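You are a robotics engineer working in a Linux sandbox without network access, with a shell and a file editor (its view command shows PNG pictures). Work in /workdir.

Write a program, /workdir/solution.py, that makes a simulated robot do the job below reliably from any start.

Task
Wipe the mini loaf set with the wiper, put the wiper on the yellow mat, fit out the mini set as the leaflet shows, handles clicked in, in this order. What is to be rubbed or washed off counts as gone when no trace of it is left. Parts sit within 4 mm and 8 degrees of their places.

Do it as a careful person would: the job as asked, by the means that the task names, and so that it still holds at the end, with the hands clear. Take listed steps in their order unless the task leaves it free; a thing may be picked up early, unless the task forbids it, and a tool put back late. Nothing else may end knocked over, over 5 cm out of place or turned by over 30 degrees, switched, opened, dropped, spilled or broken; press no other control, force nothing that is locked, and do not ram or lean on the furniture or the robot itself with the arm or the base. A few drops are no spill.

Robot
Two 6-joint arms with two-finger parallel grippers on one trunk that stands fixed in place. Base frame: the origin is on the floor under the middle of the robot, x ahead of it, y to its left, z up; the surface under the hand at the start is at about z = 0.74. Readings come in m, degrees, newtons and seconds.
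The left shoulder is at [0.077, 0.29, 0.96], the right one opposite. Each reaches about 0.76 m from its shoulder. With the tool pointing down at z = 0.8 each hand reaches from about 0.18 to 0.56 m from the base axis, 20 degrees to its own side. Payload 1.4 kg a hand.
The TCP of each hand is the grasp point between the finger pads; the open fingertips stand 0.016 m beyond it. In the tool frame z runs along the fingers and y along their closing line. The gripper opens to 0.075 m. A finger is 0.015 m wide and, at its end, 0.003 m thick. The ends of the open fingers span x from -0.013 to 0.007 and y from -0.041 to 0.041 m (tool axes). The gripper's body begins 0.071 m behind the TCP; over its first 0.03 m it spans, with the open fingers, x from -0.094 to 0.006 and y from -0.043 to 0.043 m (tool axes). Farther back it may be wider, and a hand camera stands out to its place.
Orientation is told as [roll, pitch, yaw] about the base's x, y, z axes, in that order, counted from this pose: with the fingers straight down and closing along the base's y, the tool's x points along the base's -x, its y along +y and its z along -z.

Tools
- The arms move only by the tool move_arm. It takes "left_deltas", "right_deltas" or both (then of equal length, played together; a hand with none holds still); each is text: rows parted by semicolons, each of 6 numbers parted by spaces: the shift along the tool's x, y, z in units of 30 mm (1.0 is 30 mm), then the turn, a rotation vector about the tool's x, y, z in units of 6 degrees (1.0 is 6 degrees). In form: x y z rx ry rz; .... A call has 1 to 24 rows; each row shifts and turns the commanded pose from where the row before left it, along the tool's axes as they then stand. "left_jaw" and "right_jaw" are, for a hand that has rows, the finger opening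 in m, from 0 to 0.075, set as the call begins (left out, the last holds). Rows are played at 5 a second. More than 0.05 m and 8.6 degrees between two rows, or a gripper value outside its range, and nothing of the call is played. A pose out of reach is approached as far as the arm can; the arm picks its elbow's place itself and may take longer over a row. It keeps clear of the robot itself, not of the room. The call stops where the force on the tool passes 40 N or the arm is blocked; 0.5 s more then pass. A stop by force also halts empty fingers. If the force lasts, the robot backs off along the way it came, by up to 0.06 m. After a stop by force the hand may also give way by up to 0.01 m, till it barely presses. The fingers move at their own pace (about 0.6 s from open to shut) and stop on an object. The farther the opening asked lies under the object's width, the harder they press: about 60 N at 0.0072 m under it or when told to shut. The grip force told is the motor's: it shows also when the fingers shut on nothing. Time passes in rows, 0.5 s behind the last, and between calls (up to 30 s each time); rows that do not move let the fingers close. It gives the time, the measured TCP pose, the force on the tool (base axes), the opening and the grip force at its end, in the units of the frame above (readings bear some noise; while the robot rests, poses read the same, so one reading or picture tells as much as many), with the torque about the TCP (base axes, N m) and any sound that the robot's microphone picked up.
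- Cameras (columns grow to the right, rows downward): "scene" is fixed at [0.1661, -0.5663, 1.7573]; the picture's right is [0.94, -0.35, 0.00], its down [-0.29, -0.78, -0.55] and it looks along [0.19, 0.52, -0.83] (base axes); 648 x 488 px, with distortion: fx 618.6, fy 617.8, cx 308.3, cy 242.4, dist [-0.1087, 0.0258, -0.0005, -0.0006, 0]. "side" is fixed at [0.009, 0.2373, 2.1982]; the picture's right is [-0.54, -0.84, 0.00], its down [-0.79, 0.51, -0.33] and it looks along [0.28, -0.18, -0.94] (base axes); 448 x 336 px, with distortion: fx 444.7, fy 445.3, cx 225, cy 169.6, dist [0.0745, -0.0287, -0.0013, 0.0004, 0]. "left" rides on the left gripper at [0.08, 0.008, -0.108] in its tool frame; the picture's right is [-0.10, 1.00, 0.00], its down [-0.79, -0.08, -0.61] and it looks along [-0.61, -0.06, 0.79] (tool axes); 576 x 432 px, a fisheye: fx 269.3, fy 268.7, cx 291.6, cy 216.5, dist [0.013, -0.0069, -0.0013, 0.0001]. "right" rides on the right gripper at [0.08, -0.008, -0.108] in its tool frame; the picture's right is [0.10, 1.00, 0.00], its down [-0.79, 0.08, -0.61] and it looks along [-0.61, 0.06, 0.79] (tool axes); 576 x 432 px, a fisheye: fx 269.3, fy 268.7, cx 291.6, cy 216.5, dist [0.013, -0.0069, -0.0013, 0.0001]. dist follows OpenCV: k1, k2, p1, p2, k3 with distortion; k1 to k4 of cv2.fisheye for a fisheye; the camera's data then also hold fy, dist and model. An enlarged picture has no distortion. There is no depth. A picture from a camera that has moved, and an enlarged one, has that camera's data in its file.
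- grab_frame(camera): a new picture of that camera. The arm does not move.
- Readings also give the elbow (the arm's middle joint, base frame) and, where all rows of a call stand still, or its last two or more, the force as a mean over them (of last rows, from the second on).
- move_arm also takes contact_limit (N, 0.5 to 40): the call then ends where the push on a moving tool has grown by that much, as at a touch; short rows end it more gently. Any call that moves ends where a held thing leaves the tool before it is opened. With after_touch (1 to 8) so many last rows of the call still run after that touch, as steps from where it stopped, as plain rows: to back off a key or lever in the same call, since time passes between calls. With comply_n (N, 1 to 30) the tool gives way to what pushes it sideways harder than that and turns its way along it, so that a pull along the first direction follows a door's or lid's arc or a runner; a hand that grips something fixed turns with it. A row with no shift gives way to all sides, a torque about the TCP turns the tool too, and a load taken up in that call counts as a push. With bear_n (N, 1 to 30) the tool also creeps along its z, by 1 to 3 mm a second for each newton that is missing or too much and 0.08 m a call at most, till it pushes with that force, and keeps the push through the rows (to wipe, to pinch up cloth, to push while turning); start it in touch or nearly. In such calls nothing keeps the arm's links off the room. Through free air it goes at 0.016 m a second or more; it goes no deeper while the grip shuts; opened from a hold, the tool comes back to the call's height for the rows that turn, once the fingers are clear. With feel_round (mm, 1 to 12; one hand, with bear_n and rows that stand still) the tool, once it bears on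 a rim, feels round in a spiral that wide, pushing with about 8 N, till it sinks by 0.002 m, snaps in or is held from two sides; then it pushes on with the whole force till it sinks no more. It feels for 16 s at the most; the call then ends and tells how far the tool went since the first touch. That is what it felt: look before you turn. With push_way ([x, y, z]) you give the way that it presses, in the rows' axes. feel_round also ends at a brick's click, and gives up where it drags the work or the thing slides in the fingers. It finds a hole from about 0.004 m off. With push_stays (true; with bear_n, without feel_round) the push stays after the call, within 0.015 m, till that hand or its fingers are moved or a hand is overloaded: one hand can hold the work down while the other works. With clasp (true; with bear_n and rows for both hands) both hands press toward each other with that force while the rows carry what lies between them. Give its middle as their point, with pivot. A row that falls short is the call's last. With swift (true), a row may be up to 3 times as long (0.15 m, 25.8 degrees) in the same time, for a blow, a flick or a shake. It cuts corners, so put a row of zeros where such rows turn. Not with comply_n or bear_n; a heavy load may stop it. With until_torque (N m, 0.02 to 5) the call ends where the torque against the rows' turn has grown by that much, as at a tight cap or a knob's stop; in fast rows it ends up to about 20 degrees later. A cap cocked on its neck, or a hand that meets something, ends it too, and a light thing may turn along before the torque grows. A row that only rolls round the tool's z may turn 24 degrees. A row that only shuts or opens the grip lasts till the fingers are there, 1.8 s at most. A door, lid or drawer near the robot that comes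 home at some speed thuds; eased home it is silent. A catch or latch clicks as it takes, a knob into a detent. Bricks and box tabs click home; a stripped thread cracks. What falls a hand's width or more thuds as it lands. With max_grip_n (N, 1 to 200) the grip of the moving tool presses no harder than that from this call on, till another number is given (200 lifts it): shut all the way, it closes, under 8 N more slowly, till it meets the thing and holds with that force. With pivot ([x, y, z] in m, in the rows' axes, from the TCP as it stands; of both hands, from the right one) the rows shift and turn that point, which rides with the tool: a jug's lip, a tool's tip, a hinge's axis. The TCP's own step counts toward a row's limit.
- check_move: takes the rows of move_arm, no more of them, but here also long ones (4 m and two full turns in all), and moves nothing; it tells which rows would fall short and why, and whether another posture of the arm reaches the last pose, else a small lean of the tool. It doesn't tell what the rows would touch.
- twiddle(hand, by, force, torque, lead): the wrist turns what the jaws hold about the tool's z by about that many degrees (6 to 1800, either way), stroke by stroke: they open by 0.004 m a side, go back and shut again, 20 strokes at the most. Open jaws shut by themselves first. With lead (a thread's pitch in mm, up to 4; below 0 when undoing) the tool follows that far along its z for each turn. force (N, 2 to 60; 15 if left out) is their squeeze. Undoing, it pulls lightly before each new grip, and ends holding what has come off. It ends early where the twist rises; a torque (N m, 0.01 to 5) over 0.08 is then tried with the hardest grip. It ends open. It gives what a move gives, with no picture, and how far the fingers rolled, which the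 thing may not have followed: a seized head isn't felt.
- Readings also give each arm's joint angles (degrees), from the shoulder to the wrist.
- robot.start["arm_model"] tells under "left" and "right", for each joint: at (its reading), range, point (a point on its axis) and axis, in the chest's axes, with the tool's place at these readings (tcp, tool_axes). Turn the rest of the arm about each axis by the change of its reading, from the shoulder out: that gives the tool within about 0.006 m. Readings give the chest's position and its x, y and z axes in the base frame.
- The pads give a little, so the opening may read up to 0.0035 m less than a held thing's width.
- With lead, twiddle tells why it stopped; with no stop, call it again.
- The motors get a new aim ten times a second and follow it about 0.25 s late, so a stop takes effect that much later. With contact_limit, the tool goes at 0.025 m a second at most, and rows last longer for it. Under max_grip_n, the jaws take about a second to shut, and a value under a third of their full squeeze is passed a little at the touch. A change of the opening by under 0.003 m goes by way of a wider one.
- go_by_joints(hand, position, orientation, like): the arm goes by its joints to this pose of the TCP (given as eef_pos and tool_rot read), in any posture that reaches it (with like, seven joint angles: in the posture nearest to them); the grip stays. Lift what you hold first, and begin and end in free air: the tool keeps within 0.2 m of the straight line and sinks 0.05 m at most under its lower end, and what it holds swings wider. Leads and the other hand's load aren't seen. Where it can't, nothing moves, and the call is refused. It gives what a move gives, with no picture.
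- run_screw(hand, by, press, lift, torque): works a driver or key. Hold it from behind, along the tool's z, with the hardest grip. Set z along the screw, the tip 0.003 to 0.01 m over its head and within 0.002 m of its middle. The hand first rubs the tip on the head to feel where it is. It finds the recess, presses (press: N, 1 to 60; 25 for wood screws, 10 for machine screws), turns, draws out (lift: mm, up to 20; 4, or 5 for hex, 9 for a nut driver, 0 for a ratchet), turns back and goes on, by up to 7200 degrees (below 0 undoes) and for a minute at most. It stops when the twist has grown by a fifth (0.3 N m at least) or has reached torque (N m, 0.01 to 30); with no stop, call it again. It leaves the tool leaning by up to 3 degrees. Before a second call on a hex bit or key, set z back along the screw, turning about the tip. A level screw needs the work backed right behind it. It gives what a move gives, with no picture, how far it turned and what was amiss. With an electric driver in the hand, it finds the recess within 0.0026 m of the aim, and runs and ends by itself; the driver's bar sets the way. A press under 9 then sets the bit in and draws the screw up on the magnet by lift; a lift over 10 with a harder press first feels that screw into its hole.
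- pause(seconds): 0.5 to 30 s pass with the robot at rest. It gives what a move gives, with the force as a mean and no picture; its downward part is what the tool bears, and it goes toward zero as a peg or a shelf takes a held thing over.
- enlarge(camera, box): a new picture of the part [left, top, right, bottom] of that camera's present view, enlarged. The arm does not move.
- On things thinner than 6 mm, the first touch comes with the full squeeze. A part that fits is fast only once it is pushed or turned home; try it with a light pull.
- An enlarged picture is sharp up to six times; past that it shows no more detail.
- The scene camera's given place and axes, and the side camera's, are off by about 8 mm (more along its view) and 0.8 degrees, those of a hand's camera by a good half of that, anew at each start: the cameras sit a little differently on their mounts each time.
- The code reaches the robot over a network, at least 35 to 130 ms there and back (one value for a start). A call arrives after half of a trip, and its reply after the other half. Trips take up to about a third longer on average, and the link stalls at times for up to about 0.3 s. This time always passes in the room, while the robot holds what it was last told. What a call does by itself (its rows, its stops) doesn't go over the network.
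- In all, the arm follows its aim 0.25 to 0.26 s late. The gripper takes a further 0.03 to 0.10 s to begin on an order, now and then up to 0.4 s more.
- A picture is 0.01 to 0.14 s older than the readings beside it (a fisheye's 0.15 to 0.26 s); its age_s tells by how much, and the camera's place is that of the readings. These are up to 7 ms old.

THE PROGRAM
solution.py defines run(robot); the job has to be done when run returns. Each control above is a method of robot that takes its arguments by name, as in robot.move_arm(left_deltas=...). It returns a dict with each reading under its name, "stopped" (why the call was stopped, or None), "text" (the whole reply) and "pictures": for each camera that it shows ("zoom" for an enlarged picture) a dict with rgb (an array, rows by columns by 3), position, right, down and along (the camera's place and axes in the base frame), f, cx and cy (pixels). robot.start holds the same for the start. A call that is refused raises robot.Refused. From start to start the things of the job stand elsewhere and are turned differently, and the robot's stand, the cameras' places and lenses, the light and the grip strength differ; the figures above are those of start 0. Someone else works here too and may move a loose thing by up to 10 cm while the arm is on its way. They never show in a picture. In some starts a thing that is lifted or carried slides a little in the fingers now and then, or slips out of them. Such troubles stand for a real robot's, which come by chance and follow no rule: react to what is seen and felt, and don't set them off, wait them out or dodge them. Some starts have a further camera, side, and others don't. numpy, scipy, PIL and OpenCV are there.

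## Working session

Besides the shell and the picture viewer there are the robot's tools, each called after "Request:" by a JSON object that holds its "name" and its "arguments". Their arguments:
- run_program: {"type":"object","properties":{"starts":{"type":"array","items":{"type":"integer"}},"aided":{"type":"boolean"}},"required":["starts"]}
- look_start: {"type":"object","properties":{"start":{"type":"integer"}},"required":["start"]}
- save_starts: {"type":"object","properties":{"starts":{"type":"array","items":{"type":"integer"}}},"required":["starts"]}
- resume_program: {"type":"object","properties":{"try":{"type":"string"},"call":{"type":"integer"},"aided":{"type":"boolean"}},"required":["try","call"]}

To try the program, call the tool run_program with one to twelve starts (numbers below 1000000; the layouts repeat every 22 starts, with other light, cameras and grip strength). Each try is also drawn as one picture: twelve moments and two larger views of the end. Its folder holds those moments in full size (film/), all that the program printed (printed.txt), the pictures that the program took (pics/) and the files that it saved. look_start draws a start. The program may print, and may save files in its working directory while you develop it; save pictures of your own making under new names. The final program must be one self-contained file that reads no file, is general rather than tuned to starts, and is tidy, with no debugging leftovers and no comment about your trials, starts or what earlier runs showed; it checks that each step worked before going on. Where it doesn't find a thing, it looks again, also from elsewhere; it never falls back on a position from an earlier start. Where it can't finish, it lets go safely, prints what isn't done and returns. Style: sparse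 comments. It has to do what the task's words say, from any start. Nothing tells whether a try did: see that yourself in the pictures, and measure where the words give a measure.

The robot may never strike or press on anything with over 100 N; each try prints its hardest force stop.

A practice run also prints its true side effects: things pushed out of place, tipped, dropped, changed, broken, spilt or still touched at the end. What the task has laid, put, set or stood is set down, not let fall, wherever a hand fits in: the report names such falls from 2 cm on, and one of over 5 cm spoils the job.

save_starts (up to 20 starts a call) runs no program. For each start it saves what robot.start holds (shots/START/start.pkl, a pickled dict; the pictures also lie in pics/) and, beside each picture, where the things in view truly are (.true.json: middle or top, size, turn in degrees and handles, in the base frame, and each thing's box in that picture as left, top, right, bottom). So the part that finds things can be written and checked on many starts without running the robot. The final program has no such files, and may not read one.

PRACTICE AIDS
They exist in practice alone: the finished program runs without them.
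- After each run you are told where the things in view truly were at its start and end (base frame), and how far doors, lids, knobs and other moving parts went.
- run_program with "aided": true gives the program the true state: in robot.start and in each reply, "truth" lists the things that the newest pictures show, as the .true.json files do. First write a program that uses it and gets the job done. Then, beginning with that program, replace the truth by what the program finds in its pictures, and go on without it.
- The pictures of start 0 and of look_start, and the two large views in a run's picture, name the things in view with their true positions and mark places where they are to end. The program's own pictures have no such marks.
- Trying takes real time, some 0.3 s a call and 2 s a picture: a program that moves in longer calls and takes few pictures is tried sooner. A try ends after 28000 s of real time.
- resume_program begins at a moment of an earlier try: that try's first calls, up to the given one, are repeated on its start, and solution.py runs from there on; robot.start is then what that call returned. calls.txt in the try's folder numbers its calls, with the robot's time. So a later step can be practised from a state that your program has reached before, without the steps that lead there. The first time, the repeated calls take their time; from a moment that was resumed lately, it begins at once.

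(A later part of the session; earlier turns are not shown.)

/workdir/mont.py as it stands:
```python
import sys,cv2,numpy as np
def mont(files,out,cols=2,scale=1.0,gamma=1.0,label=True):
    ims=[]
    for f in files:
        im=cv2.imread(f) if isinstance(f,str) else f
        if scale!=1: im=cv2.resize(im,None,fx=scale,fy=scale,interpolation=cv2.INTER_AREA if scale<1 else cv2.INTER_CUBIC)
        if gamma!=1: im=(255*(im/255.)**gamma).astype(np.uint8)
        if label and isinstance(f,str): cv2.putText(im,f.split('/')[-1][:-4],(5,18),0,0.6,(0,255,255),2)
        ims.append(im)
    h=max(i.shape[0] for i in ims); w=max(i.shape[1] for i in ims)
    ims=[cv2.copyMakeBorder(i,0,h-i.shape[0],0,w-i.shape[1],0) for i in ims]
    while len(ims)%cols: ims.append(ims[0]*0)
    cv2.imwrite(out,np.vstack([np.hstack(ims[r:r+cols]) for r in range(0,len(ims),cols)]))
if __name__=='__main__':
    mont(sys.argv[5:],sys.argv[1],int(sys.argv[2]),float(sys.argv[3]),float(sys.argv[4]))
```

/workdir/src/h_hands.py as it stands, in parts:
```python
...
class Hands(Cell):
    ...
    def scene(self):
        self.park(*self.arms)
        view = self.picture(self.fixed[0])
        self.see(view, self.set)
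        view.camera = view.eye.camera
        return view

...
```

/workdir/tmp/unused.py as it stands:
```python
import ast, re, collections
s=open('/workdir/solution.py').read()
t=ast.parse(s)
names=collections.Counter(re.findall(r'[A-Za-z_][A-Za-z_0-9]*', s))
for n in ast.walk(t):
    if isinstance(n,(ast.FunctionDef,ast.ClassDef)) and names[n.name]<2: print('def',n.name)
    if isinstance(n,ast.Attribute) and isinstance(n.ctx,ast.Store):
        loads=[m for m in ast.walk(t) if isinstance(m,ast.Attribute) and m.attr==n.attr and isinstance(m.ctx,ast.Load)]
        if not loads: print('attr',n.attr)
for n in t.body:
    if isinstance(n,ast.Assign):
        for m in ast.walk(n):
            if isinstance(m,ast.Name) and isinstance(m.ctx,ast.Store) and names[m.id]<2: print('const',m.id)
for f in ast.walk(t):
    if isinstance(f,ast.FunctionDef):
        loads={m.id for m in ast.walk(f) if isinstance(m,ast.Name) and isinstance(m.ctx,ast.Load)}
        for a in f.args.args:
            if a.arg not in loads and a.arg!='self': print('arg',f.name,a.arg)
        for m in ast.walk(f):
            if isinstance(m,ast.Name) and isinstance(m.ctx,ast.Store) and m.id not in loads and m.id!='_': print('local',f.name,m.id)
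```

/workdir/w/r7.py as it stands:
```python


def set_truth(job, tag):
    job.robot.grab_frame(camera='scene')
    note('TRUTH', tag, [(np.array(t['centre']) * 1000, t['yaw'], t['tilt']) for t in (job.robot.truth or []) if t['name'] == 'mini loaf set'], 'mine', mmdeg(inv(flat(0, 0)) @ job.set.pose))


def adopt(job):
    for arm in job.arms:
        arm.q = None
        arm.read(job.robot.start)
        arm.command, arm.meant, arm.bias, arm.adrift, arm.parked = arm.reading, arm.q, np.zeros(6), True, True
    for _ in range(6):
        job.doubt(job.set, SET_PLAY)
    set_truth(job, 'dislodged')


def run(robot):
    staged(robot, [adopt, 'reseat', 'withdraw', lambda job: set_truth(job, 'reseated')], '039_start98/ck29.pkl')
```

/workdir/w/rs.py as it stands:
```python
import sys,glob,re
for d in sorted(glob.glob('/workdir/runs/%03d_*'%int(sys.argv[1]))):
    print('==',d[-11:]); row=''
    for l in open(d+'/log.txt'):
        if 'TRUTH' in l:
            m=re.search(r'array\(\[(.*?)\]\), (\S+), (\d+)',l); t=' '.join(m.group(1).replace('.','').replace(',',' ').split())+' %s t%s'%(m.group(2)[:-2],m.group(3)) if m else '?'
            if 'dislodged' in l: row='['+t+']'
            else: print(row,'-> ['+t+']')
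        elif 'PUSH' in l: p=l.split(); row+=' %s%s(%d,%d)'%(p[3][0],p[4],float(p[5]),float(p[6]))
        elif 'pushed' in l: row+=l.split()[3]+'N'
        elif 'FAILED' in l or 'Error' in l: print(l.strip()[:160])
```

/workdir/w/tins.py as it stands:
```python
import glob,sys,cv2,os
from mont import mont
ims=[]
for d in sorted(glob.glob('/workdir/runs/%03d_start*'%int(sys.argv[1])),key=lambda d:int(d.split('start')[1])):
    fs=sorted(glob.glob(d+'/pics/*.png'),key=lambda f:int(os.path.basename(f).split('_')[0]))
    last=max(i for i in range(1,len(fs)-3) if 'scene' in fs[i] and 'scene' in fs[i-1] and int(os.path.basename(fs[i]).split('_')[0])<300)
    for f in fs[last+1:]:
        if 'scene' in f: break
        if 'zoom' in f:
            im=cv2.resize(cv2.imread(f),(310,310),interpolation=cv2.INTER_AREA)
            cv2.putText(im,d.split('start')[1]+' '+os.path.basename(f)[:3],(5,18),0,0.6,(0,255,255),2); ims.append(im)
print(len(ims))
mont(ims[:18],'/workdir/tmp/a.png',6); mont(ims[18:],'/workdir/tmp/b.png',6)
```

```bash
cd /workdir && cp old/final_034.py solution.py; ./py w/rs.py 40; grep -E "SHIFT|PUSH|pushed" runs/040_*/log.txt | cut -c1-110 | sed 's/  */ /g'
```

```text
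== 040_start12
 l0(1,1)6N l2(-1,0)4N l0(0,1)2N -> [539 162 772 -90 t0]
255 376s SHIFT left 0.56 669 [ -0.6 -24.39 5.26 -2.52 -0.82 2.86] [v255_59]
255 376s PUSH left 0 1.0 1.0 [ 4.53 -0.32 -5.18] 27.0
261 387s pushed 6 [-3.55 -1.28 0.68] [-9.6 -5.6 2.5]
266 394s SHIFT left 0.58 666 [11.07 -4.14 5.26 -2.53 -0.34 4.86] [v266_60]
266 394s PUSH left 2 -1.0 0 [ -3.24 -11.53 -19.83] 6.8
271 404s pushed 4 [1.91 0.45 0.41] [ 5.2 -0.2 0. ]
276 411s SHIFT left 0.55 699 [-1.67 -8.35 5.51 -2.26 -0.12 -0.5 ] [v276_61]
276 411s PUSH left 0 0.0 1.0 [0.7 1.55 2.41] 10.7
280 419s pushed 2 [0.78 0.63 0.84] [ 3.1 -3.7 1.6]
285 424s SHIFT left 0.56 712 [-0.7 2.57 -0.18 0.04 -0.16 -0.22] [v285_62]
```

```bash
cd /workdir && sed -i 's/ck29/ck27/' w/r7.py && ./mk w/r7.py
```

```text
2377 solution.py
```

Request:
{"name": "resume_program", "arguments": {"try": "036_start98", "call": 125, "aided": true}}

```text
start 98: the program ran to its end; ended at 318 s after 17 calls; force stops 0; side effects: none; picture: runs/041_start98/film.png
truly, at the start (base frame, m): wiper middle [0.384, -0.216, 0.751]; mini loaf set middle [0.54, 0.06, 0.772], turned -90.0 degrees; yellow mat top [0.385, -0.218, 0.744], turned -90.0 degrees; pierced false floor middle [0.362, 0.168, 0.752], turned -87.0 degrees; tin divider middle [0.522, -0.174, 0.764], turned -90.0 degrees; mini sliding lid middle [0.33, 0.353, 0.755], turned 176.0 degrees; pierced false floor middle [0.359, 0.077, 0.752], turned -79.0 degrees; tin divider middle [0.56, -0.174, 0.764], turned -90.0 degrees; mini sliding lid middle [0.448, 0.325, 0.755], turned -174.0 degrees; pierced false floor middle [0.346, -0.026, 0.752], turned -85.0 degrees; tin divider middle [0.598, -0.174, 0.764], turned -90.0 degrees; mini sliding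 lid middle [0.564, 0.34, 0.755], turned -175.0 degrees; carrying handle middle [0.56, -0.244, 0.778], turned -90.0 degrees; carrying handle middle [0.56, -0.286, 0.778], turned -90.0 degrees; red spacer middle [0.325, -0.565, 0.752], turned 180.0 degrees; five-hole plate middle [0.385, -0.435, 0.748], turned -65.0 degrees
truly, at the end (base frame, m): wiper middle [0.377, -0.222, 0.759]; mini loaf set middle [0.538, 0.059, 0.772], turned -90.0 degrees; yellow mat top [0.385, -0.218, 0.744], turned -90.0 degrees; pierced false floor middle [0.362, 0.168, 0.752], turned -87.0 degrees; tin divider middle [0.522, -0.174, 0.764], turned -90.0 degrees; mini sliding lid middle [0.33, 0.353, 0.755], turned 176.0 degrees; pierced false floor middle [0.359, 0.077, 0.752], turned -79.0 degrees; tin divider middle [0.56, -0.174, 0.764], turned -90.0 degrees; mini sliding lid middle [0.448, 0.325, 0.755], turned -174.0 degrees; pierced false floor middle [0.346, -0.026, 0.752], turned -85.0 degrees; tin divider middle [0.598, -0.174, 0.764], turned -90.0 degrees; mini sliding lid middle [0.564, 0.34, 0.755], turned -175.0 degrees; carrying handle middle [0.56, -0.244, 0.778], turned -90.0 degrees; carrying handle middle [0.56, -0.286, 0.778], turned -90.0 degrees; red spacer middle [0.325, -0.565, 0.752], turned 180.0 degrees; short silver post middle [0.37, -0.625, 0.771], turned 180.0 degrees
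END <function run.<locals>.<lambda> at 0x7fb3ac189800>
```

```bash
cd /workdir && cp old/final_034.py solution.py; ./py w/rs.py 41; grep -E "SHIFT|PUSH|pushed" runs/041_*/log.txt | cut -c1-110 | sed 's/  */ /g'
```

```text
== 041_start98
[540 58 777 -91 t4] l1(-1,0)4N -> [538 59 772 -90 t0]
32 297s SHIFT left 0.58 762 [ 3.04 -1.6 4.77 -0.05 -3.71 -0.94] [v032_35]
32 297s PUSH left 1 -1.0 0 [-8.54 -6.92 -5.3 ] 1.7
37 306s pushed 4 [ 1.78 -0.27 -1.07] [ 1.8 0.8 -0.8]
42 312s SHIFT left 0.59 764 [-1.03 -1.06 -0.21 0.01 -0.22 0.17] [v042_36]
```

```bash
cd /workdir && ./mk final && python3 tmp/unused.py; grep -nE "note\(|DEV|checkpoint|imwrite|open\(|truth|pickle" solution.py; awk 'length>130' solution.py | wc -l; cp solution.py old/final_042.py; rm -rf src_run042; cp -r src src_run042; diff old/final_034.py solution.py | head -90
```

```text
2148 solution.py
def run
local sightings total
local sightings total
0
1653a1654
> PAST_WALL = np.array([12, 14])
1655c1656
< SET_PLAY = spread([1.2, 1.2, 0], [0, 0, 0.3])
---
> SET_PLAY, SET_ADRIFT = spread([1.2, 1.2, 0], [0, 0, 0.3]), spread([10, 8, 5], [2, 3.5, 2.5])
1771c1772,1773
<             goals = [raised(offset(*self.set.pose[:3, :2] @ [12 * i, 14 * j * way]) @ poses[i, j * way], -9) for i, j in LANES]
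---
>             goals = [raised(offset(*self.set.pose[:3, :2] @ (PAST_WALL * [i, j * way])) @ poses[i, j * way], -9)
>                      for i, j in LANES]
1775a1778,1825
>     def set_shift(self, guess):
>         """How the set stands in the frame of its place in the cradle."""
>         for wider, arm in enumerate(self.overlooks(self.set.points(), 3, self.set), 1):
>             view = self.picture(arm)
>             home = inv(arm.camera) @ self.set.pose
>             fit = locate(view, SET.shape, home @ guess, wider * SET_ADRIFT)
>             if fit.score > SET.least:
>                 return inv(home) @ fit.T
>         raise Stuck('the loaf set has left its place')
> 
>     def push_set(self, shift, diagonally):
>         """Pushes the set toward its place, with the fingertips low on the inside of a tin."""
>         # points under the set show the side to which it leans as well as its shift
>         home, under = self.set.pose, np.array([[0, tin, -60] for tin in TINS]) * MM
>         x, y, _ = (under - apply(shift, under)).T / MM
>         if abs(y[1]) > np.abs(x).max():
>             k = 0 if y[1] > 0 else 2
>             i = np.sign(x[k]) * (abs(x[k]) > 3)
>             j = np.sign(y[1]) * (diagonally or not i)
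>         else:
>             k = 1 if np.ptp(x) < 0.5 * abs(x[1]) else np.abs(x).argmax()
>             i, j = np.sign(x[k]), 0
>         self.set.place = home @ shift
>         arm = min(self.arms, key=lambda arm: self.strokes(arm, TINS[k])[1])
>         poses = self.strokes(arm, TINS[k])[0]
>         wall, beyond = raised(poses[i, j], 12), home[:3, :2] @ (PAST_WALL * [i, j])
>         goal = offset(*(home @ inv(self.set.pose) @ wall - wall)[:2, 3] / MM + beyond[:2]) @ wall
>         self.travel(arm, raised(poses[0, 0], 90), 0)
>         self.set.place = home
>         arm.line(raised(poses[0, 0], 14), wall, step=10)
>         for newtons in (0, 2, 4, 6):
>             arm.line(goal, step=4, free=False, force=newtons * unit(beyond))
>             if (goal - arm.pose)[:3, 3] @ unit(beyond) < 2 * MM:
>                 break
>         arm.line(raised(poses[0, 0], 14), free=False)
>         arm.line(raised(poses[0, 0], 90))
>         self.doubt(self.set, SET_PLAY)
> 
>     def reseat(self):
>         """Wiping can leave the set on top of the corners of its cradle."""
>         shift, feet = np.eye(4), np.array(oblong(-TIN_X, TIN_X, -PITCH - TIN_Y, PITCH + TIN_Y, 0)) * MM
>         for attempt in range(9):
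>             shift = self.set_shift(shift)
>             if apply(shift, feet)[:, 2].max() < 5.5 * MM:
>                 return
>             self.push_set(shift, attempt % 2 == 0)
>         raise Stuck('the loaf set does not go back into its cradle')
> 
1790a1841
>                     self.reseat()
1830,1831d1880
<             if not any(self.see(view, self.set) for view, _ in self.lookouts(self.set.pose[:3, 3])):
<                 raise Stuck('the loaf set has left its place')
```

Request:
{"name": "run_program", "arguments": {"starts": [104,105,106,107,108,109,110,111,112,113,114,115]}}

```text
start 104: the program ran to its end; ended at 997 s after 674 calls; force stops 0; side effects: none; picture: runs/042_start104/film.png
truly, at the start (base frame, m): wiper middle [0.384, -0.266, 0.751]; mini loaf set middle [0.54, 0.01, 0.772], turned -90.0 degrees; yellow mat top [0.385, -0.268, 0.744], turned -90.0 degrees; pierced false floor middle [0.343, 0.129, 0.752], turned -80.0 degrees; tin divider middle [0.522, -0.224, 0.764], turned -90.0 degrees; mini sliding lid middle [0.327, 0.301, 0.755], turned -180.0 degrees; pierced false floor middle [0.355, 0.01, 0.752], turned -89.0 degrees; tin divider middle [0.56, -0.224, 0.764], turned -90.0 degrees; mini sliding lid middle [0.447, 0.289, 0.755], turned -170.0 degrees; pierced false floor middle [0.345, -0.103, 0.752], turned -85.0 degrees; tin divider middle [0.598, -0.224, 0.764], turned -90.0 degrees; mini sliding lid middle [0.653, 0.297, 0.755], turned 79.0 degrees; carrying handle middle [0.56, -0.294, 0.778], turned -90.0 degrees; carrying handle middle [0.56, -0.336, 0.778], turned -90.0 degrees; five-hole plate middle [0.385, -0.485, 0.748], turned -65.0 degrees; red spacer middle [0.325, -0.615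, 0.752], turned 180.0 degrees
truly, at the end (base frame, m): wiper middle [0.399, -0.292, 0.759]; mini loaf set middle [0.542, 0.009, 0.772], turned -90.0 degrees; yellow mat top [0.385, -0.268, 0.744], turned -90.0 degrees; pierced false floor middle [0.541, -0.089, 0.76], turned -90.0 degrees; mini sliding lid middle [0.541, 0.009, 0.805], turned -90.0 degrees; pierced false floor middle [0.542, 0.009, 0.76], turned -89.0 degrees; mini sliding lid middle [0.541, 0.107, 0.805], turned -90.0 degrees; pierced false floor middle [0.54, 0.107, 0.76], turned -90.0 degrees; tin divider middle [0.541, -0.089, 0.775], turned -91.0 degrees; mini sliding lid middle [0.541, -0.09, 0.805], turned -90.0 degrees; carrying handle middle [0.541, -0.143, 0.798], turned -90.0 degrees; carrying handle middle [0.542, 0.161, 0.798], turned -90.0 degrees; red spacer middle [0.325, -0.615, 0.752], turned 180.0 degrees; five-hole plate middle [0.385, -0.485, 0.748], turned -65.0 degrees; short silver post middle [0.37, -0.675, 0.771], turned 180.0 degrees; plain silver cup middle [0.318, -0.85, 0.753], turned 180.0 degrees

start 105: the program ran to its end; ended at 929 s after 584 calls; force stops 0; side effects: none; picture: runs/042_start105/film.png
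truly, at the start (base frame, m): wiper middle [0.384, -0.266, 0.751]; mini loaf set middle [0.54, 0.01, 0.772], turned -90.0 degrees; yellow mat top [0.385, -0.268, 0.744], turned -90.0 degrees; pierced false floor middle [0.344, 0.094, 0.752], turned -78.0 degrees; tin divider middle [0.522, -0.224, 0.764], turned -90.0 degrees; mini sliding lid middle [0.33, 0.267, 0.755], turned -8.0 degrees; pierced false floor middle [0.358, 0.01, 0.752], turned -91.0 degrees; tin divider middle [0.56, -0.224, 0.764], turned -90.0 degrees; mini sliding lid middle [0.448, 0.298, 0.755], turned 179.0 degrees; pierced false floor middle [0.351, -0.123, 0.754], turned -56.0 degrees; tin divider middle [0.598, -0.224, 0.764], turned -90.0 degrees; mini sliding lid middle [0.558, 0.276, 0.755], turned -176.0 degrees; carrying handle middle [0.56, -0.294, 0.778], turned -90.0 degrees; carrying handle middle [0.56, -0.336, 0.778], turned -90.0 degrees; five-hole plate middle [0.385, -0.485, 0.748], turned -65.0 degrees; red spacer middle [0.325, -0.615, 0.752], turned 180.0 degrees
truly, at the end (base frame, m): wiper middle [0.377, -0.27, 0.759]; mini loaf set middle [0.542, 0.011, 0.772], turned -90.0 degrees; yellow mat top [0.385, -0.268, 0.744], turned -90.0 degrees; pierced false floor middle [0.54, 0.01, 0.76], turned -90.0 degrees; tin divider middle [0.543, 0.11, 0.775], turned -90.0 degrees; mini sliding lid middle [0.541, 0.11, 0.805], turned -90.0 degrees; pierced false floor middle [0.543, 0.108, 0.76], turned -90.0 degrees; tin divider middle [0.541, 0.011, 0.775], turned -90.0 degrees; mini sliding lid middle [0.541, 0.012, 0.805], turned -90.0 degrees; pierced false floor middle [0.541, -0.087, 0.76], turned -90.0 degrees; tin divider middle [0.54, -0.087, 0.775], turned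 -90.0 degrees; mini sliding lid middle [0.541, -0.086, 0.805], turned -90.0 degrees; carrying handle middle [0.541, -0.141, 0.798], turned -90.0 degrees; carrying handle middle [0.542, 0.163, 0.798], turned -90.0 degrees; red spacer middle [0.325, -0.615, 0.752], turned 180.0 degrees; five-hole plate middle [0.385, -0.485, 0.748], turned -65.0 degrees

start 106: the program ran to its end; ended at 888 s after 596 calls; force stops 0; side effects: none; picture: runs/042_start106/film.png
truly, at the start (base frame, m): wiper middle [0.384, -0.266, 0.751]; mini loaf set middle [0.54, 0.01, 0.772], turned -90.0 degrees; yellow mat top [0.385, -0.268, 0.744], turned -90.0 degrees; pierced false floor middle [0.361, 0.114, 0.752], turned -84.0 degrees; tin divider middle [0.522, -0.224, 0.764], turned -90.0 degrees; mini sliding lid middle [0.327, 0.258, 0.755], turned 175.0 degrees; pierced false floor middle [0.349, 0.023, 0.752], turned -95.0 degrees; tin divider middle [0.56, -0.224, 0.764], turned -90.0 degrees; mini sliding lid middle [0.465, 0.285, 0.755], turned 179.0 degrees; pierced false floor middle [0.344, -0.08, 0.752], turned -97.0 degrees; tin divider middle [0.598, -0.224, 0.764], turned -90.0 degrees; mini sliding lid middle [0.59, 0.284, 0.755], turned -175.0 degrees; carrying handle middle [0.56, -0.294, 0.778], turned -90.0 degrees; carrying handle middle [0.56, -0.336, 0.778], turned -90.0 degrees; five-hole plate middle [0.385, -0.485, 0.748], turned -65.0 degrees; red spacer middle [0.325, -0.615, 0.752], turned 180.0 degrees
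truly, at the end (base frame, m): wiper middle [0.374, -0.279, 0.753]; mini loaf set middle [0.541, 0.01, 0.772], turned -90.0 degrees; yellow mat top [0.385, -0.268, 0.744], turned -90.0 degrees; pierced false floor middle [0.54, -0.088, 0.76], turned -90.0 degrees; tin divider middle [0.541, 0.109, 0.775], turned -90.0 degrees; mini sliding lid middle [0.541, 0.109, 0.805], turned -90.0 degrees; pierced false floor middle [0.542, 0.011, 0.76], turned -90.0 degrees; tin divider middle [0.542, 0.012, 0.775], turned -90.0 degrees; mini sliding lid middle [0.541, 0.011, 0.805], turned -90.0 degrees; pierced false floor middle [0.543, 0.108, 0.76], turned -90.0 degrees; tin divider middle [0.541, -0.089, 0.775], turned -90.0 degrees; mini sliding lid middle [0.541, -0.087, 0.805], turned -90.0 degrees; carrying handle middle [0.541, -0.142, 0.798], turned -90.0 degrees; carrying handle middle [0.541, 0.162, 0.798], turned -90.0 degrees; red spacer middle [0.325, -0.615, 0.752], turned 180.0 degrees; five-hole plate middle [0.385, -0.485, 0.748], turned -65.0 degrees

start 107: the program ran to its end; ended at 959 s after 615 calls; force stops 0; side effects: none; picture: runs/042_start107/film.png
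truly, at the start (base frame, m): wiper middle [0.384, -0.216, 0.751]; mini loaf set middle [0.54, 0.06, 0.772], turned -90.0 degrees; yellow mat top [0.385, -0.218, 0.744], turned -90.0 degrees; pierced false floor middle [0.352, 0.168, 0.752], turned -79.0 degrees; tin divider middle [0.522, -0.174, 0.764], turned -90.0 degrees; mini sliding lid middle [0.335, 0.314, 0.755], turned -169.0 degrees; pierced false floor middle [0.352, 0.077, 0.752], turned 88.0 degrees; tin divider middle [0.56, -0.174, 0.764], turned -90.0 degrees; mini sliding lid middle [0.47, 0.348, 0.755], turned -177.0 degrees; pierced false floor middle [0.354, -0.024, 0.752], turned -102.0 degrees; tin divider middle [0.598, -0.174, 0.764], turned -90.0 degrees; mini sliding lid middle [0.66, 0.38, 0.755], turned 88.0 degrees; carrying handle middle [0.56, -0.244, 0.778], turned -90.0 degrees; carrying handle middle [0.56, -0.286, 0.778], turned -90.0 degrees; red spacer middle [0.325, -0.565, 0.752], turned 180.0 degrees; five-hole plate middle [0.385, -0.435, 0.748], turned -65.0 degrees
truly, at the end (base frame, m): wiper middle [0.388, -0.212, 0.762]; mini loaf set middle [0.541, 0.062, 0.772], turned -90.0 degrees; yellow mat top [0.385, -0.218, 0.744], turned -90.0 degrees; mini sliding lid middle [0.541, 0.16, 0.805], turned -90.0 degrees; mini sliding lid middle [0.54, 0.061, 0.805], turned -90.0 degrees; pierced false floor middle [0.543, 0.16, 0.76], turned -90.0 degrees; tin divider middle [0.541, -0.035, 0.775], turned -90.0 degrees; mini sliding lid middle [0.54, -0.037, 0.805], turned -90.0 degrees; carrying handle middle [0.541, -0.09, 0.798], turned -90.0 degrees; carrying handle middle [0.542, 0.214, 0.798], turned -90.0 degrees; red spacer middle [0.325, -0.565, 0.752], turned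 180.0 degrees; short silver post middle [0.37, -0.625, 0.771], turned 180.0 degrees; five-hole plate middle [0.385, -0.435, 0.748], turned -65.0 degrees; plain silver cup middle [0.318, -0.8, 0.753], turned 180.0 degrees; fluted gold cup middle [0.394, -0.8, 0.753], turned 180.0 degrees; plain silver cup middle [0.318, -0.875, 0.753], turned -167.0 degrees

start 108: the program ran to its end; ended at 908 s after 594 calls; force stops 0; side effects: none; picture: runs/042_start108/film.png
truly, at the start (base frame, m): wiper middle [0.384, -0.316, 0.751]; mini loaf set middle [0.54, -0.04, 0.772], turned -90.0 degrees; yellow mat top [0.385, -0.318, 0.744], turned -90.0 degrees; pierced false floor middle [0.339, 0.084, 0.752], turned -87.0 degrees; tin divider middle [0.522, -0.274, 0.764], turned -90.0 degrees; mini sliding lid middle [0.327, 0.221, 0.755], turned -175.0 degrees; pierced false floor middle [0.354, -0.025, 0.752], turned -88.0 degrees; tin divider middle [0.56, -0.274, 0.764], turned -90.0 degrees; mini sliding lid middle [0.487, 0.222, 0.755], turned -175.0 degrees; pierced false floor middle [0.396, -0.158, 0.754], turned 18.0 degrees; tin divider middle [0.598, -0.274, 0.764], turned -90.0 degrees; mini sliding lid middle [0.657, 0.273, 0.755], turned 70.0 degrees; carrying handle middle [0.56, -0.344, 0.778], turned -90.0 degrees; carrying handle middle [0.56, -0.386, 0.778], turned -90.0 degrees; five-hole plate middle [0.385, -0.535, 0.748], turned -65.0 degrees; red spacer middle [0.325, -0.665, 0.752], turned 180.0 degrees
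truly, at the end (base frame, m): wiper middle [0.36, -0.276, 0.758]; mini loaf set middle [0.541, -0.039, 0.772], turned -90.0 degrees; yellow mat top [0.385, -0.318, 0.744], turned -90.0 degrees; pierced false floor middle [0.542, -0.137, 0.76], turned -90.0 degrees; tin divider middle [0.541, 0.06, 0.775], turned -90.0 degrees; mini sliding lid middle [0.54, -0.038, 0.805], turned -90.0 degrees; pierced false floor middle [0.542, 0.059, 0.76], turned -90.0 degrees; tin divider middle [0.544, -0.038, 0.775], turned -90.0 degrees; mini sliding lid middle [0.54, 0.059, 0.805], turned -90.0 degrees; pierced false floor middle [0.543, -0.039, 0.76], turned 90.0 degrees; tin divider middle [0.542, -0.138, 0.775], turned -90.0 degrees; mini sliding lid middle [0.541, -0.137, 0.805], turned -90.0 degrees; carrying handle middle [0.541, -0.191, 0.798], turned -90.0 degrees; carrying handle middle [0.541, 0.113, 0.798], turned -90.0 degrees; red spacer middle [0.325, -0.665, 0.752], turned 180.0 degrees; five-hole plate middle [0.385, -0.535, 0.748], turned -65.0 degrees

start 109: the program ran to its end; ended at 933 s after 598 calls; force stops 0; side effects: none; picture: runs/042_start109/film.png
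truly, at the start (base frame, m): wiper middle [0.384, -0.216, 0.751]; mini loaf set middle [0.54, 0.06, 0.772], turned -90.0 degrees; yellow mat top [0.385, -0.218, 0.744], turned -90.0 degrees; pierced false floor middle [0.341, 0.146, 0.752], turned -87.0 degrees; tin divider middle [0.522, -0.174, 0.764], turned -90.0 degrees; mini sliding lid middle [0.325, 0.342, 0.755], turned 22.0 degrees; pierced false floor middle [0.361, 0.066, 0.752], turned -94.0 degrees; tin divider middle [0.56, -0.174, 0.764], turned -90.0 degrees; mini sliding lid middle [0.455, 0.325, 0.755], turned -178.0 degrees; pierced false floor middle [0.354, -0.069, 0.754], turned -67.0 degrees; tin divider middle [0.598, -0.174, 0.764], turned -90.0 degrees; mini sliding lid middle [0.58, 0.338, 0.755], turned 176.0 degrees; carrying handle middle [0.56, -0.244, 0.778], turned -90.0 degrees; carrying handle middle [0.56, -0.286, 0.778], turned -90.0 degrees; red spacer middle [0.325, -0.565, 0.752], turned 180.0 degrees; five-hole plate middle [0.385, -0.435, 0.748], turned -65.0 degrees
truly, at the end (base frame, m): wiper middle [0.384, -0.217, 0.753]; mini loaf set middle [0.541, 0.058, 0.772], turned -90.0 degrees; yellow mat top [0.385, -0.218, 0.744], turned -90.0 degrees; pierced false floor middle [0.542, 0.058, 0.76], turned -89.0 degrees; tin divider middle [0.539, 0.157, 0.775], turned -89.0 degrees; mini sliding lid middle [0.54, 0.156, 0.805], turned -90.0 degrees; pierced false floor middle [0.54, 0.156, 0.76], turned -89.0 degrees; tin divider middle [0.541, 0.059, 0.775], turned -89.0 degrees; mini sliding lid middle [0.54, 0.058, 0.805], turned -90.0 degrees; pierced false floor middle [0.543, -0.039, 0.76], turned -90.0 degrees; tin divider middle [0.544, -0.039, 0.775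], turned -90.0 degrees; mini sliding lid middle [0.54, -0.039, 0.805], turned -90.0 degrees; carrying handle middle [0.542, -0.094, 0.798], turned -90.0 degrees; carrying handle middle [0.54, 0.21, 0.798], turned -90.0 degrees; red spacer middle [0.325, -0.565, 0.752], turned 180.0 degrees; short silver post middle [0.37, -0.625, 0.771], turned 180.0 degrees

start 110: the program ran to its end; ended at 981 s after 690 calls; force stops 0; side effects: none; picture: runs/042_start110/film.png
truly, at the start (base frame, m): wiper middle [0.384, -0.266, 0.751]; mini loaf set middle [0.54, 0.01, 0.772], turned -90.0 degrees; yellow mat top [0.385, -0.268, 0.744], turned -90.0 degrees; pierced false floor middle [0.332, 0.114, 0.752], turned -90.0 degrees; tin divider middle [0.522, -0.224, 0.764], turned -90.0 degrees; mini sliding lid middle [0.335, 0.29, 0.755], turned -164.0 degrees; pierced false floor middle [0.342, 0.006, 0.752], turned -101.0 degrees; tin divider middle [0.56, -0.224, 0.764], turned -90.0 degrees; mini sliding lid middle [0.471, 0.281, 0.755], turned 170.0 degrees; pierced false floor middle [0.356, -0.094, 0.752], turned -86.0 degrees; tin divider middle [0.598, -0.224, 0.764], turned -90.0 degrees; mini sliding lid middle [0.647, 0.319, 0.755], turned -114.0 degrees; carrying handle middle [0.56, -0.294, 0.778], turned -90.0 degrees; carrying handle middle [0.56, -0.336, 0.778], turned -90.0 degrees; five-hole plate middle [0.385, -0.485, 0.748], turned -65.0 degrees; red spacer middle [0.325, -0.615, 0.752], turned 180.0 degrees
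truly, at the end (base frame, m): wiper middle [0.398, -0.257, 0.753]; mini loaf set middle [0.54, 0.009, 0.772], turned -91.0 degrees; yellow mat top [0.385, -0.268, 0.744], turned -90.0 degrees; pierced false floor middle [0.538, -0.087, 0.76], turned -91.0 degrees; tin divider middle [0.54, 0.108, 0.775], turned -90.0 degrees; mini sliding lid middle [0.54, 0.107, 0.805], turned -91.0 degrees; pierced false floor middle [0.541, 0.008, 0.76], turned -91.0 degrees; tin divider middle [0.542, 0.01, 0.775], turned -91.0 degrees; mini sliding lid middle [0.539, 0.01, 0.805], turned -91.0 degrees; pierced false floor middle [0.541, 0.107, 0.76], turned -90.0 degrees; tin divider middle [0.538, -0.09, 0.775], turned -91.0 degrees; mini sliding lid middle [0.538, -0.088, 0.805], turned -91.0 degrees; carrying handle middle [0.538, -0.143, 0.798], turned -91.0 degrees; carrying handle middle [0.542, 0.161, 0.798], turned -91.0 degrees; red spacer middle [0.325, -0.615, 0.752], turned 180.0 degrees; five-hole plate middle [0.385, -0.485, 0.748], turned -65.0 degrees

start 111: the program ran to its end; ended at 977 s after 617 calls; force stops 0; side effects: none; picture: runs/042_start111/film.png
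truly, at the start (base frame, m): wiper middle [0.384, -0.216, 0.751]; mini loaf set middle [0.54, 0.06, 0.772], turned -90.0 degrees; yellow mat top [0.385, -0.218, 0.744], turned -90.0 degrees; pierced false floor middle [0.354, 0.171, 0.752], turned -86.0 degrees; tin divider middle [0.522, -0.174, 0.764], turned -90.0 degrees; mini sliding lid middle [0.324, 0.307, 0.755], turned -176.0 degrees; pierced false floor middle [0.361, 0.059, 0.752], turned -96.0 degrees; tin divider middle [0.56, -0.174, 0.764], turned -90.0 degrees; mini sliding lid middle [0.452, 0.339, 0.755], turned 179.0 degrees; pierced false floor middle [0.339, -0.039, 0.752], turned -89.0 degrees; tin divider middle [0.598, -0.174, 0.764], turned -90.0 degrees; mini sliding lid middle [0.658, 0.372, 0.755], turned 179.0 degrees; carrying handle middle [0.56, -0.244, 0.778], turned -90.0 degrees; carrying handle middle [0.56, -0.286, 0.778], turned -90.0 degrees; red spacer middle [0.325, -0.565, 0.752], turned 180.0 degrees; five-hole plate middle [0.385, -0.435, 0.748], turned -65.0 degrees
truly, at the end (base frame, m): wiper middle [0.376, -0.24, 0.756]; mini loaf set middle [0.542, 0.061, 0.772], turned -90.0 degrees; yellow mat top [0.385, -0.218, 0.744], turned -90.0 degrees; pierced false floor middle [0.54, -0.037, 0.76], turned -90.0 degrees; tin divider middle [0.538, 0.158, 0.775], turned -90.0 degrees; mini sliding lid middle [0.541, 0.06, 0.805], turned -90.0 degrees; pierced false floor middle [0.543, 0.061, 0.76], turned -90.0 degrees; tin divider middle [0.542, 0.061, 0.775], turned -90.0 degrees; mini sliding lid middle [0.541, 0.158, 0.805], turned -90.0 degrees; pierced false floor middle [0.539, 0.159, 0.76], turned -90.0 degrees; tin divider middle [0.54, -0.036, 0.775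], turned -90.0 degrees; mini sliding lid middle [0.541, -0.037, 0.805], turned -90.0 degrees; carrying handle middle [0.541, -0.091, 0.798], turned -90.0 degrees; carrying handle middle [0.542, 0.213, 0.798], turned -90.0 degrees; red spacer middle [0.325, -0.565, 0.752], turned 180.0 degrees; short silver post middle [0.37, -0.625, 0.771], turned 180.0 degrees

start 112: the program ran to its end; ended at 948 s after 608 calls; force stops 0; side effects: none; picture: runs/042_start112/film.png
truly, at the start (base frame, m): wiper middle [0.384, -0.216, 0.751]; mini loaf set middle [0.54, 0.06, 0.772], turned -90.0 degrees; yellow mat top [0.385, -0.218, 0.744], turned -90.0 degrees; pierced false floor middle [0.344, 0.151, 0.752], turned -89.0 degrees; tin divider middle [0.522, -0.174, 0.764], turned -90.0 degrees; mini sliding lid middle [0.338, 0.292, 0.755], turned -177.0 degrees; pierced false floor middle [0.36, 0.054, 0.752], turned -100.0 degrees; tin divider middle [0.56, -0.174, 0.764], turned -90.0 degrees; mini sliding lid middle [0.457, 0.331, 0.755], turned -175.0 degrees; pierced false floor middle [0.35, -0.044, 0.752], turned 86.0 degrees; tin divider middle [0.598, -0.174, 0.764], turned -90.0 degrees; mini sliding lid middle [0.709, 0.343, 0.755], turned 80.0 degrees; carrying handle middle [0.56, -0.244, 0.778], turned -90.0 degrees; carrying handle middle [0.56, -0.286, 0.778], turned -90.0 degrees; red spacer middle [0.325, -0.565, 0.752], turned 180.0 degrees; five-hole plate middle [0.385, -0.435, 0.748], turned -65.0 degrees
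truly, at the end (base frame, m): wiper middle [0.381, -0.227, 0.758]; mini loaf set middle [0.541, 0.058, 0.772], turned -90.0 degrees; yellow mat top [0.385, -0.218, 0.744], turned -90.0 degrees; pierced false floor middle [0.542, -0.039, 0.76], turned -90.0 degrees; tin divider middle [0.542, 0.156, 0.775], turned -90.0 degrees; mini sliding lid middle [0.541, 0.057, 0.805], turned -90.0 degrees; pierced false floor middle [0.543, 0.057, 0.76], turned -89.0 degrees; tin divider middle [0.542, 0.057, 0.775], turned -89.0 degrees; mini sliding lid middle [0.541, 0.156, 0.805], turned -90.0 degrees; pierced false floor middle [0.541, 0.156, 0.76], turned 90.0 degrees; tin divider middle [0.541, -0.039, 0.775], turned -90.0 degrees; mini sliding lid middle [0.541, -0.041, 0.805], turned -90.0 degrees; carrying handle middle [0.541, -0.094, 0.798], turned -90.0 degrees; carrying handle middle [0.542, 0.21, 0.798], turned -90.0 degrees; red spacer middle [0.325, -0.565, 0.752], turned 180.0 degrees; short silver post middle [0.37, -0.625, 0.771], turned 180.0 degrees

start 113: the program ran to its end; ended at 918 s after 591 calls; force stops 0; side effects: none; picture: runs/042_start113/film.png
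truly, at the start (base frame, m): wiper middle [0.384, -0.216, 0.751]; mini loaf set middle [0.54, 0.06, 0.772], turned -90.0 degrees; yellow mat top [0.385, -0.218, 0.744], turned -90.0 degrees; pierced false floor middle [0.352, 0.152, 0.752], turned -85.0 degrees; tin divider middle [0.522, -0.174, 0.764], turned -90.0 degrees; mini sliding lid middle [0.328, 0.311, 0.755], turned -15.0 degrees; pierced false floor middle [0.354, 0.051, 0.752], turned -88.0 degrees; tin divider middle [0.56, -0.174, 0.764], turned -90.0 degrees; mini sliding lid middle [0.458, 0.345, 0.755], turned -174.0 degrees; pierced false floor middle [0.354, -0.04, 0.752], turned -83.0 degrees; tin divider middle [0.598, -0.174, 0.764], turned -90.0 degrees; mini sliding lid middle [0.571, 0.331, 0.755], turned 177.0 degrees; carrying handle middle [0.56, -0.244, 0.778], turned -90.0 degrees; carrying handle middle [0.56, -0.286, 0.778], turned -90.0 degrees; red spacer middle [0.325, -0.565, 0.752], turned 180.0 degrees; five-hole plate middle [0.385, -0.435, 0.748], turned -65.0 degrees
truly, at the end (base frame, m): wiper middle [0.377, -0.211, 0.759]; mini loaf set middle [0.541, 0.06, 0.772], turned -90.0 degrees; yellow mat top [0.385, -0.218, 0.744], turned -90.0 degrees; pierced false floor middle [0.541, -0.038, 0.76], turned -90.0 degrees; tin divider middle [0.543, 0.156, 0.775], turned -90.0 degrees; mini sliding lid middle [0.541, 0.157, 0.805], turned -90.0 degrees; pierced false floor middle [0.543, 0.059, 0.76], turned -90.0 degrees; tin divider middle [0.542, 0.061, 0.775], turned -90.0 degrees; mini sliding lid middle [0.541, 0.06, 0.805], turned -90.0 degrees; pierced false floor middle [0.544, 0.156, 0.76], turned -90.0 degrees; tin divider middle [0.541, -0.037, 0.775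], turned -90.0 degrees; mini sliding lid middle [0.541, -0.038, 0.805], turned -90.0 degrees; carrying handle middle [0.542, -0.092, 0.798], turned -90.0 degrees; carrying handle middle [0.541, 0.212, 0.798], turned -90.0 degrees; red spacer middle [0.325, -0.565, 0.752], turned 180.0 degrees; short silver post middle [0.37, -0.625, 0.771], turned 180.0 degrees

start 114: the program ran to its end; ended at 951 s after 629 calls; force stops 0; side effects: none; picture: runs/042_start114/film.png
truly, at the start (base frame, m): wiper middle [0.384, -0.266, 0.751]; mini loaf set middle [0.54, 0.01, 0.772], turned -90.0 degrees; yellow mat top [0.385, -0.268, 0.744], turned -90.0 degrees; pierced false floor middle [0.343, 0.106, 0.752], turned -95.0 degrees; tin divider middle [0.522, -0.224, 0.764], turned -90.0 degrees; mini sliding lid middle [0.342, 0.256, 0.755], turned 174.0 degrees; pierced false floor middle [0.336, 0.023, 0.752], turned -91.0 degrees; tin divider middle [0.56, -0.224, 0.764], turned -90.0 degrees; mini sliding lid middle [0.465, 0.285, 0.755], turned 174.0 degrees; pierced false floor middle [0.352, -0.066, 0.752], turned -87.0 degrees; tin divider middle [0.598, -0.224, 0.764], turned -90.0 degrees; mini sliding lid middle [0.581, 0.284, 0.755], turned -176.0 degrees; carrying handle middle [0.56, -0.294, 0.778], turned -90.0 degrees; carrying handle middle [0.56, -0.336, 0.778], turned -90.0 degrees; five-hole plate middle [0.385, -0.485, 0.748], turned -65.0 degrees; red spacer middle [0.325, -0.615, 0.752], turned 180.0 degrees
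truly, at the end (base frame, m): wiper middle [0.404, -0.264, 0.754]; mini loaf set middle [0.542, 0.009, 0.772], turned -90.0 degrees; yellow mat top [0.385, -0.268, 0.744], turned -90.0 degrees; pierced false floor middle [0.543, -0.089, 0.76], turned -90.0 degrees; tin divider middle [0.542, 0.108, 0.775], turned -89.0 degrees; mini sliding lid middle [0.54, 0.107, 0.805], turned -90.0 degrees; pierced false floor middle [0.544, 0.009, 0.76], turned -90.0 degrees; tin divider middle [0.544, 0.009, 0.775], turned -90.0 degrees; mini sliding lid middle [0.541, 0.009, 0.805], turned -90.0 degrees; pierced false floor middle [0.542, 0.107, 0.76], turned -89.0 degrees; tin divider middle [0.543, -0.089, 0.775], turned -90.0 degrees; mini sliding lid middle [0.541, -0.089, 0.805], turned -90.0 degrees; carrying handle middle [0.541, -0.143, 0.798], turned -90.0 degrees; carrying handle middle [0.542, 0.161, 0.798], turned -90.0 degrees; red spacer middle [0.325, -0.615, 0.752], turned 180.0 degrees; five-hole plate middle [0.385, -0.485, 0.748], turned -65.0 degrees

start 115: the program ran to its end; ended at 977 s after 625 calls; force stops 0; side effects: none; picture: runs/042_start115/film.png
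truly, at the start (base frame, m): wiper middle [0.384, -0.266, 0.751]; mini loaf set middle [0.54, 0.01, 0.772], turned -90.0 degrees; yellow mat top [0.385, -0.268, 0.744], turned -90.0 degrees; pierced false floor middle [0.347, 0.115, 0.752], turned 89.0 degrees; tin divider middle [0.522, -0.224, 0.764], turned -90.0 degrees; mini sliding lid middle [0.343, 0.293, 0.755], turned -173.0 degrees; pierced false floor middle [0.344, 0.038, 0.752], turned -90.0 degrees; tin divider middle [0.56, -0.224, 0.764], turned -90.0 degrees; mini sliding lid middle [0.458, 0.302, 0.755], turned -175.0 degrees; pierced false floor middle [0.357, -0.106, 0.754], turned 58.0 degrees; tin divider middle [0.598, -0.224, 0.764], turned -90.0 degrees; mini sliding lid middle [0.65, 0.269, 0.755], turned 73.0 degrees; carrying handle middle [0.56, -0.294, 0.778], turned -90.0 degrees; carrying handle middle [0.56, -0.336, 0.778], turned -90.0 degrees; five-hole plate middle [0.385, -0.485, 0.748], turned -65.0 degrees; red spacer middle [0.325, -0.615, 0.752], turned 180.0 degrees
truly, at the end (base frame, m): wiper middle [0.39, -0.259, 0.758]; mini loaf set middle [0.541, 0.009, 0.772], turned -90.0 degrees; yellow mat top [0.385, -0.268, 0.744], turned -90.0 degrees; pierced false floor middle [0.543, 0.009, 0.76], turned 90.0 degrees; tin divider middle [0.54, 0.106, 0.775], turned -90.0 degrees; mini sliding lid middle [0.54, 0.108, 0.805], turned -90.0 degrees; pierced false floor middle [0.543, -0.088, 0.76], turned -90.0 degrees; tin divider middle [0.542, 0.008, 0.775], turned -90.0 degrees; mini sliding lid middle [0.54, 0.01, 0.805], turned -90.0 degrees; pierced false floor middle [0.54, 0.107, 0.76], turned 90.0 degrees; tin divider middle [0.542, -0.088, 0.775], turned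 -90.0 degrees; mini sliding lid middle [0.54, -0.089, 0.805], turned -90.0 degrees; carrying handle middle [0.542, -0.143, 0.798], turned -90.0 degrees; carrying handle middle [0.541, 0.161, 0.798], turned -90.0 degrees; red spacer middle [0.325, -0.615, 0.752], turned 180.0 degrees; five-hole plate middle [0.385, -0.485, 0.748], turned -65.0 degrees
```

```bash
cd /workdir; cat runs/042_*/printed.txt | head; ./py w/tins.py 42; ./py - <<'E'
import glob,os,cv2
from mont import mont
for n in 'ab':
    im=cv2.imread('/workdir/tmp/%s.png'%n); cv2.imwrite('/workdir/tmp/%s.png'%n,cv2.resize(im,None,fx=0.8,fy=0.8,interpolation=cv2.INTER_AREA))
num=lambda f:int(os.path.basename(f).split('_')[0])
for s in range(104,116):
    fs=sorted(glob.glob('/workdir/runs/042_start%d/pics/*scene.png'%s),key=num)
    print(s,[num(f) for f in fs][2:])
E
```

```text
104 [75, 123, 190, 207, 237, 268, 297, 369, 407, 441, 501, 558, 605, 648, 723]
105 [45, 96, 165, 182, 212, 242, 271, 340, 377, 412, 446, 504, 560, 595, 635]
106 [39, 88, 157, 174, 204, 235, 264, 300, 342, 378, 446, 514, 571, 603, 643]
107 [47, 98, 169, 187, 217, 247, 276, 345, 384, 420, 478, 535, 584, 621, 662]
108 [40, 114, 164, 181, 210, 240, 270, 308, 345, 380, 438, 496, 567, 603, 644]
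109 [39, 90, 160, 177, 207, 236, 265, 333, 368, 405, 439, 499, 556, 605, 646]
110 [39, 88, 157, 174, 204, 235, 264, 332, 368, 404, 461, 531, 587, 620, 738]
111 [38, 89, 159, 176, 206, 235, 264, 330, 365, 399, 455, 462, 532, 590, 624, 665]
112 [40, 91, 111, 178, 194, 225, 254, 283, 350, 385, 421, 477, 533, 581, 614, 655]
113 [38, 89, 158, 174, 204, 233, 265, 333, 369, 405, 438, 509, 566, 599, 639]
114 [39, 88, 157, 174, 204, 234, 264, 337, 372, 410, 470, 529, 545, 603, 637, 677]
115 [40, 89, 172, 189, 219, 250, 279, 346, 382, 417, 474, 543, 591, 633, 676]Traceback (most recent call last):
  File "/workdir/w/tins.py", line 6, in <module>
    last=max(i for i in range(1,len(fs)-3) if 'scene' in fs[i] and 'scene' in fs[i-1] and int(os.path.basename(fs[i]).split('_')[0])<300)
ValueError: max() iterable argument is empty
```

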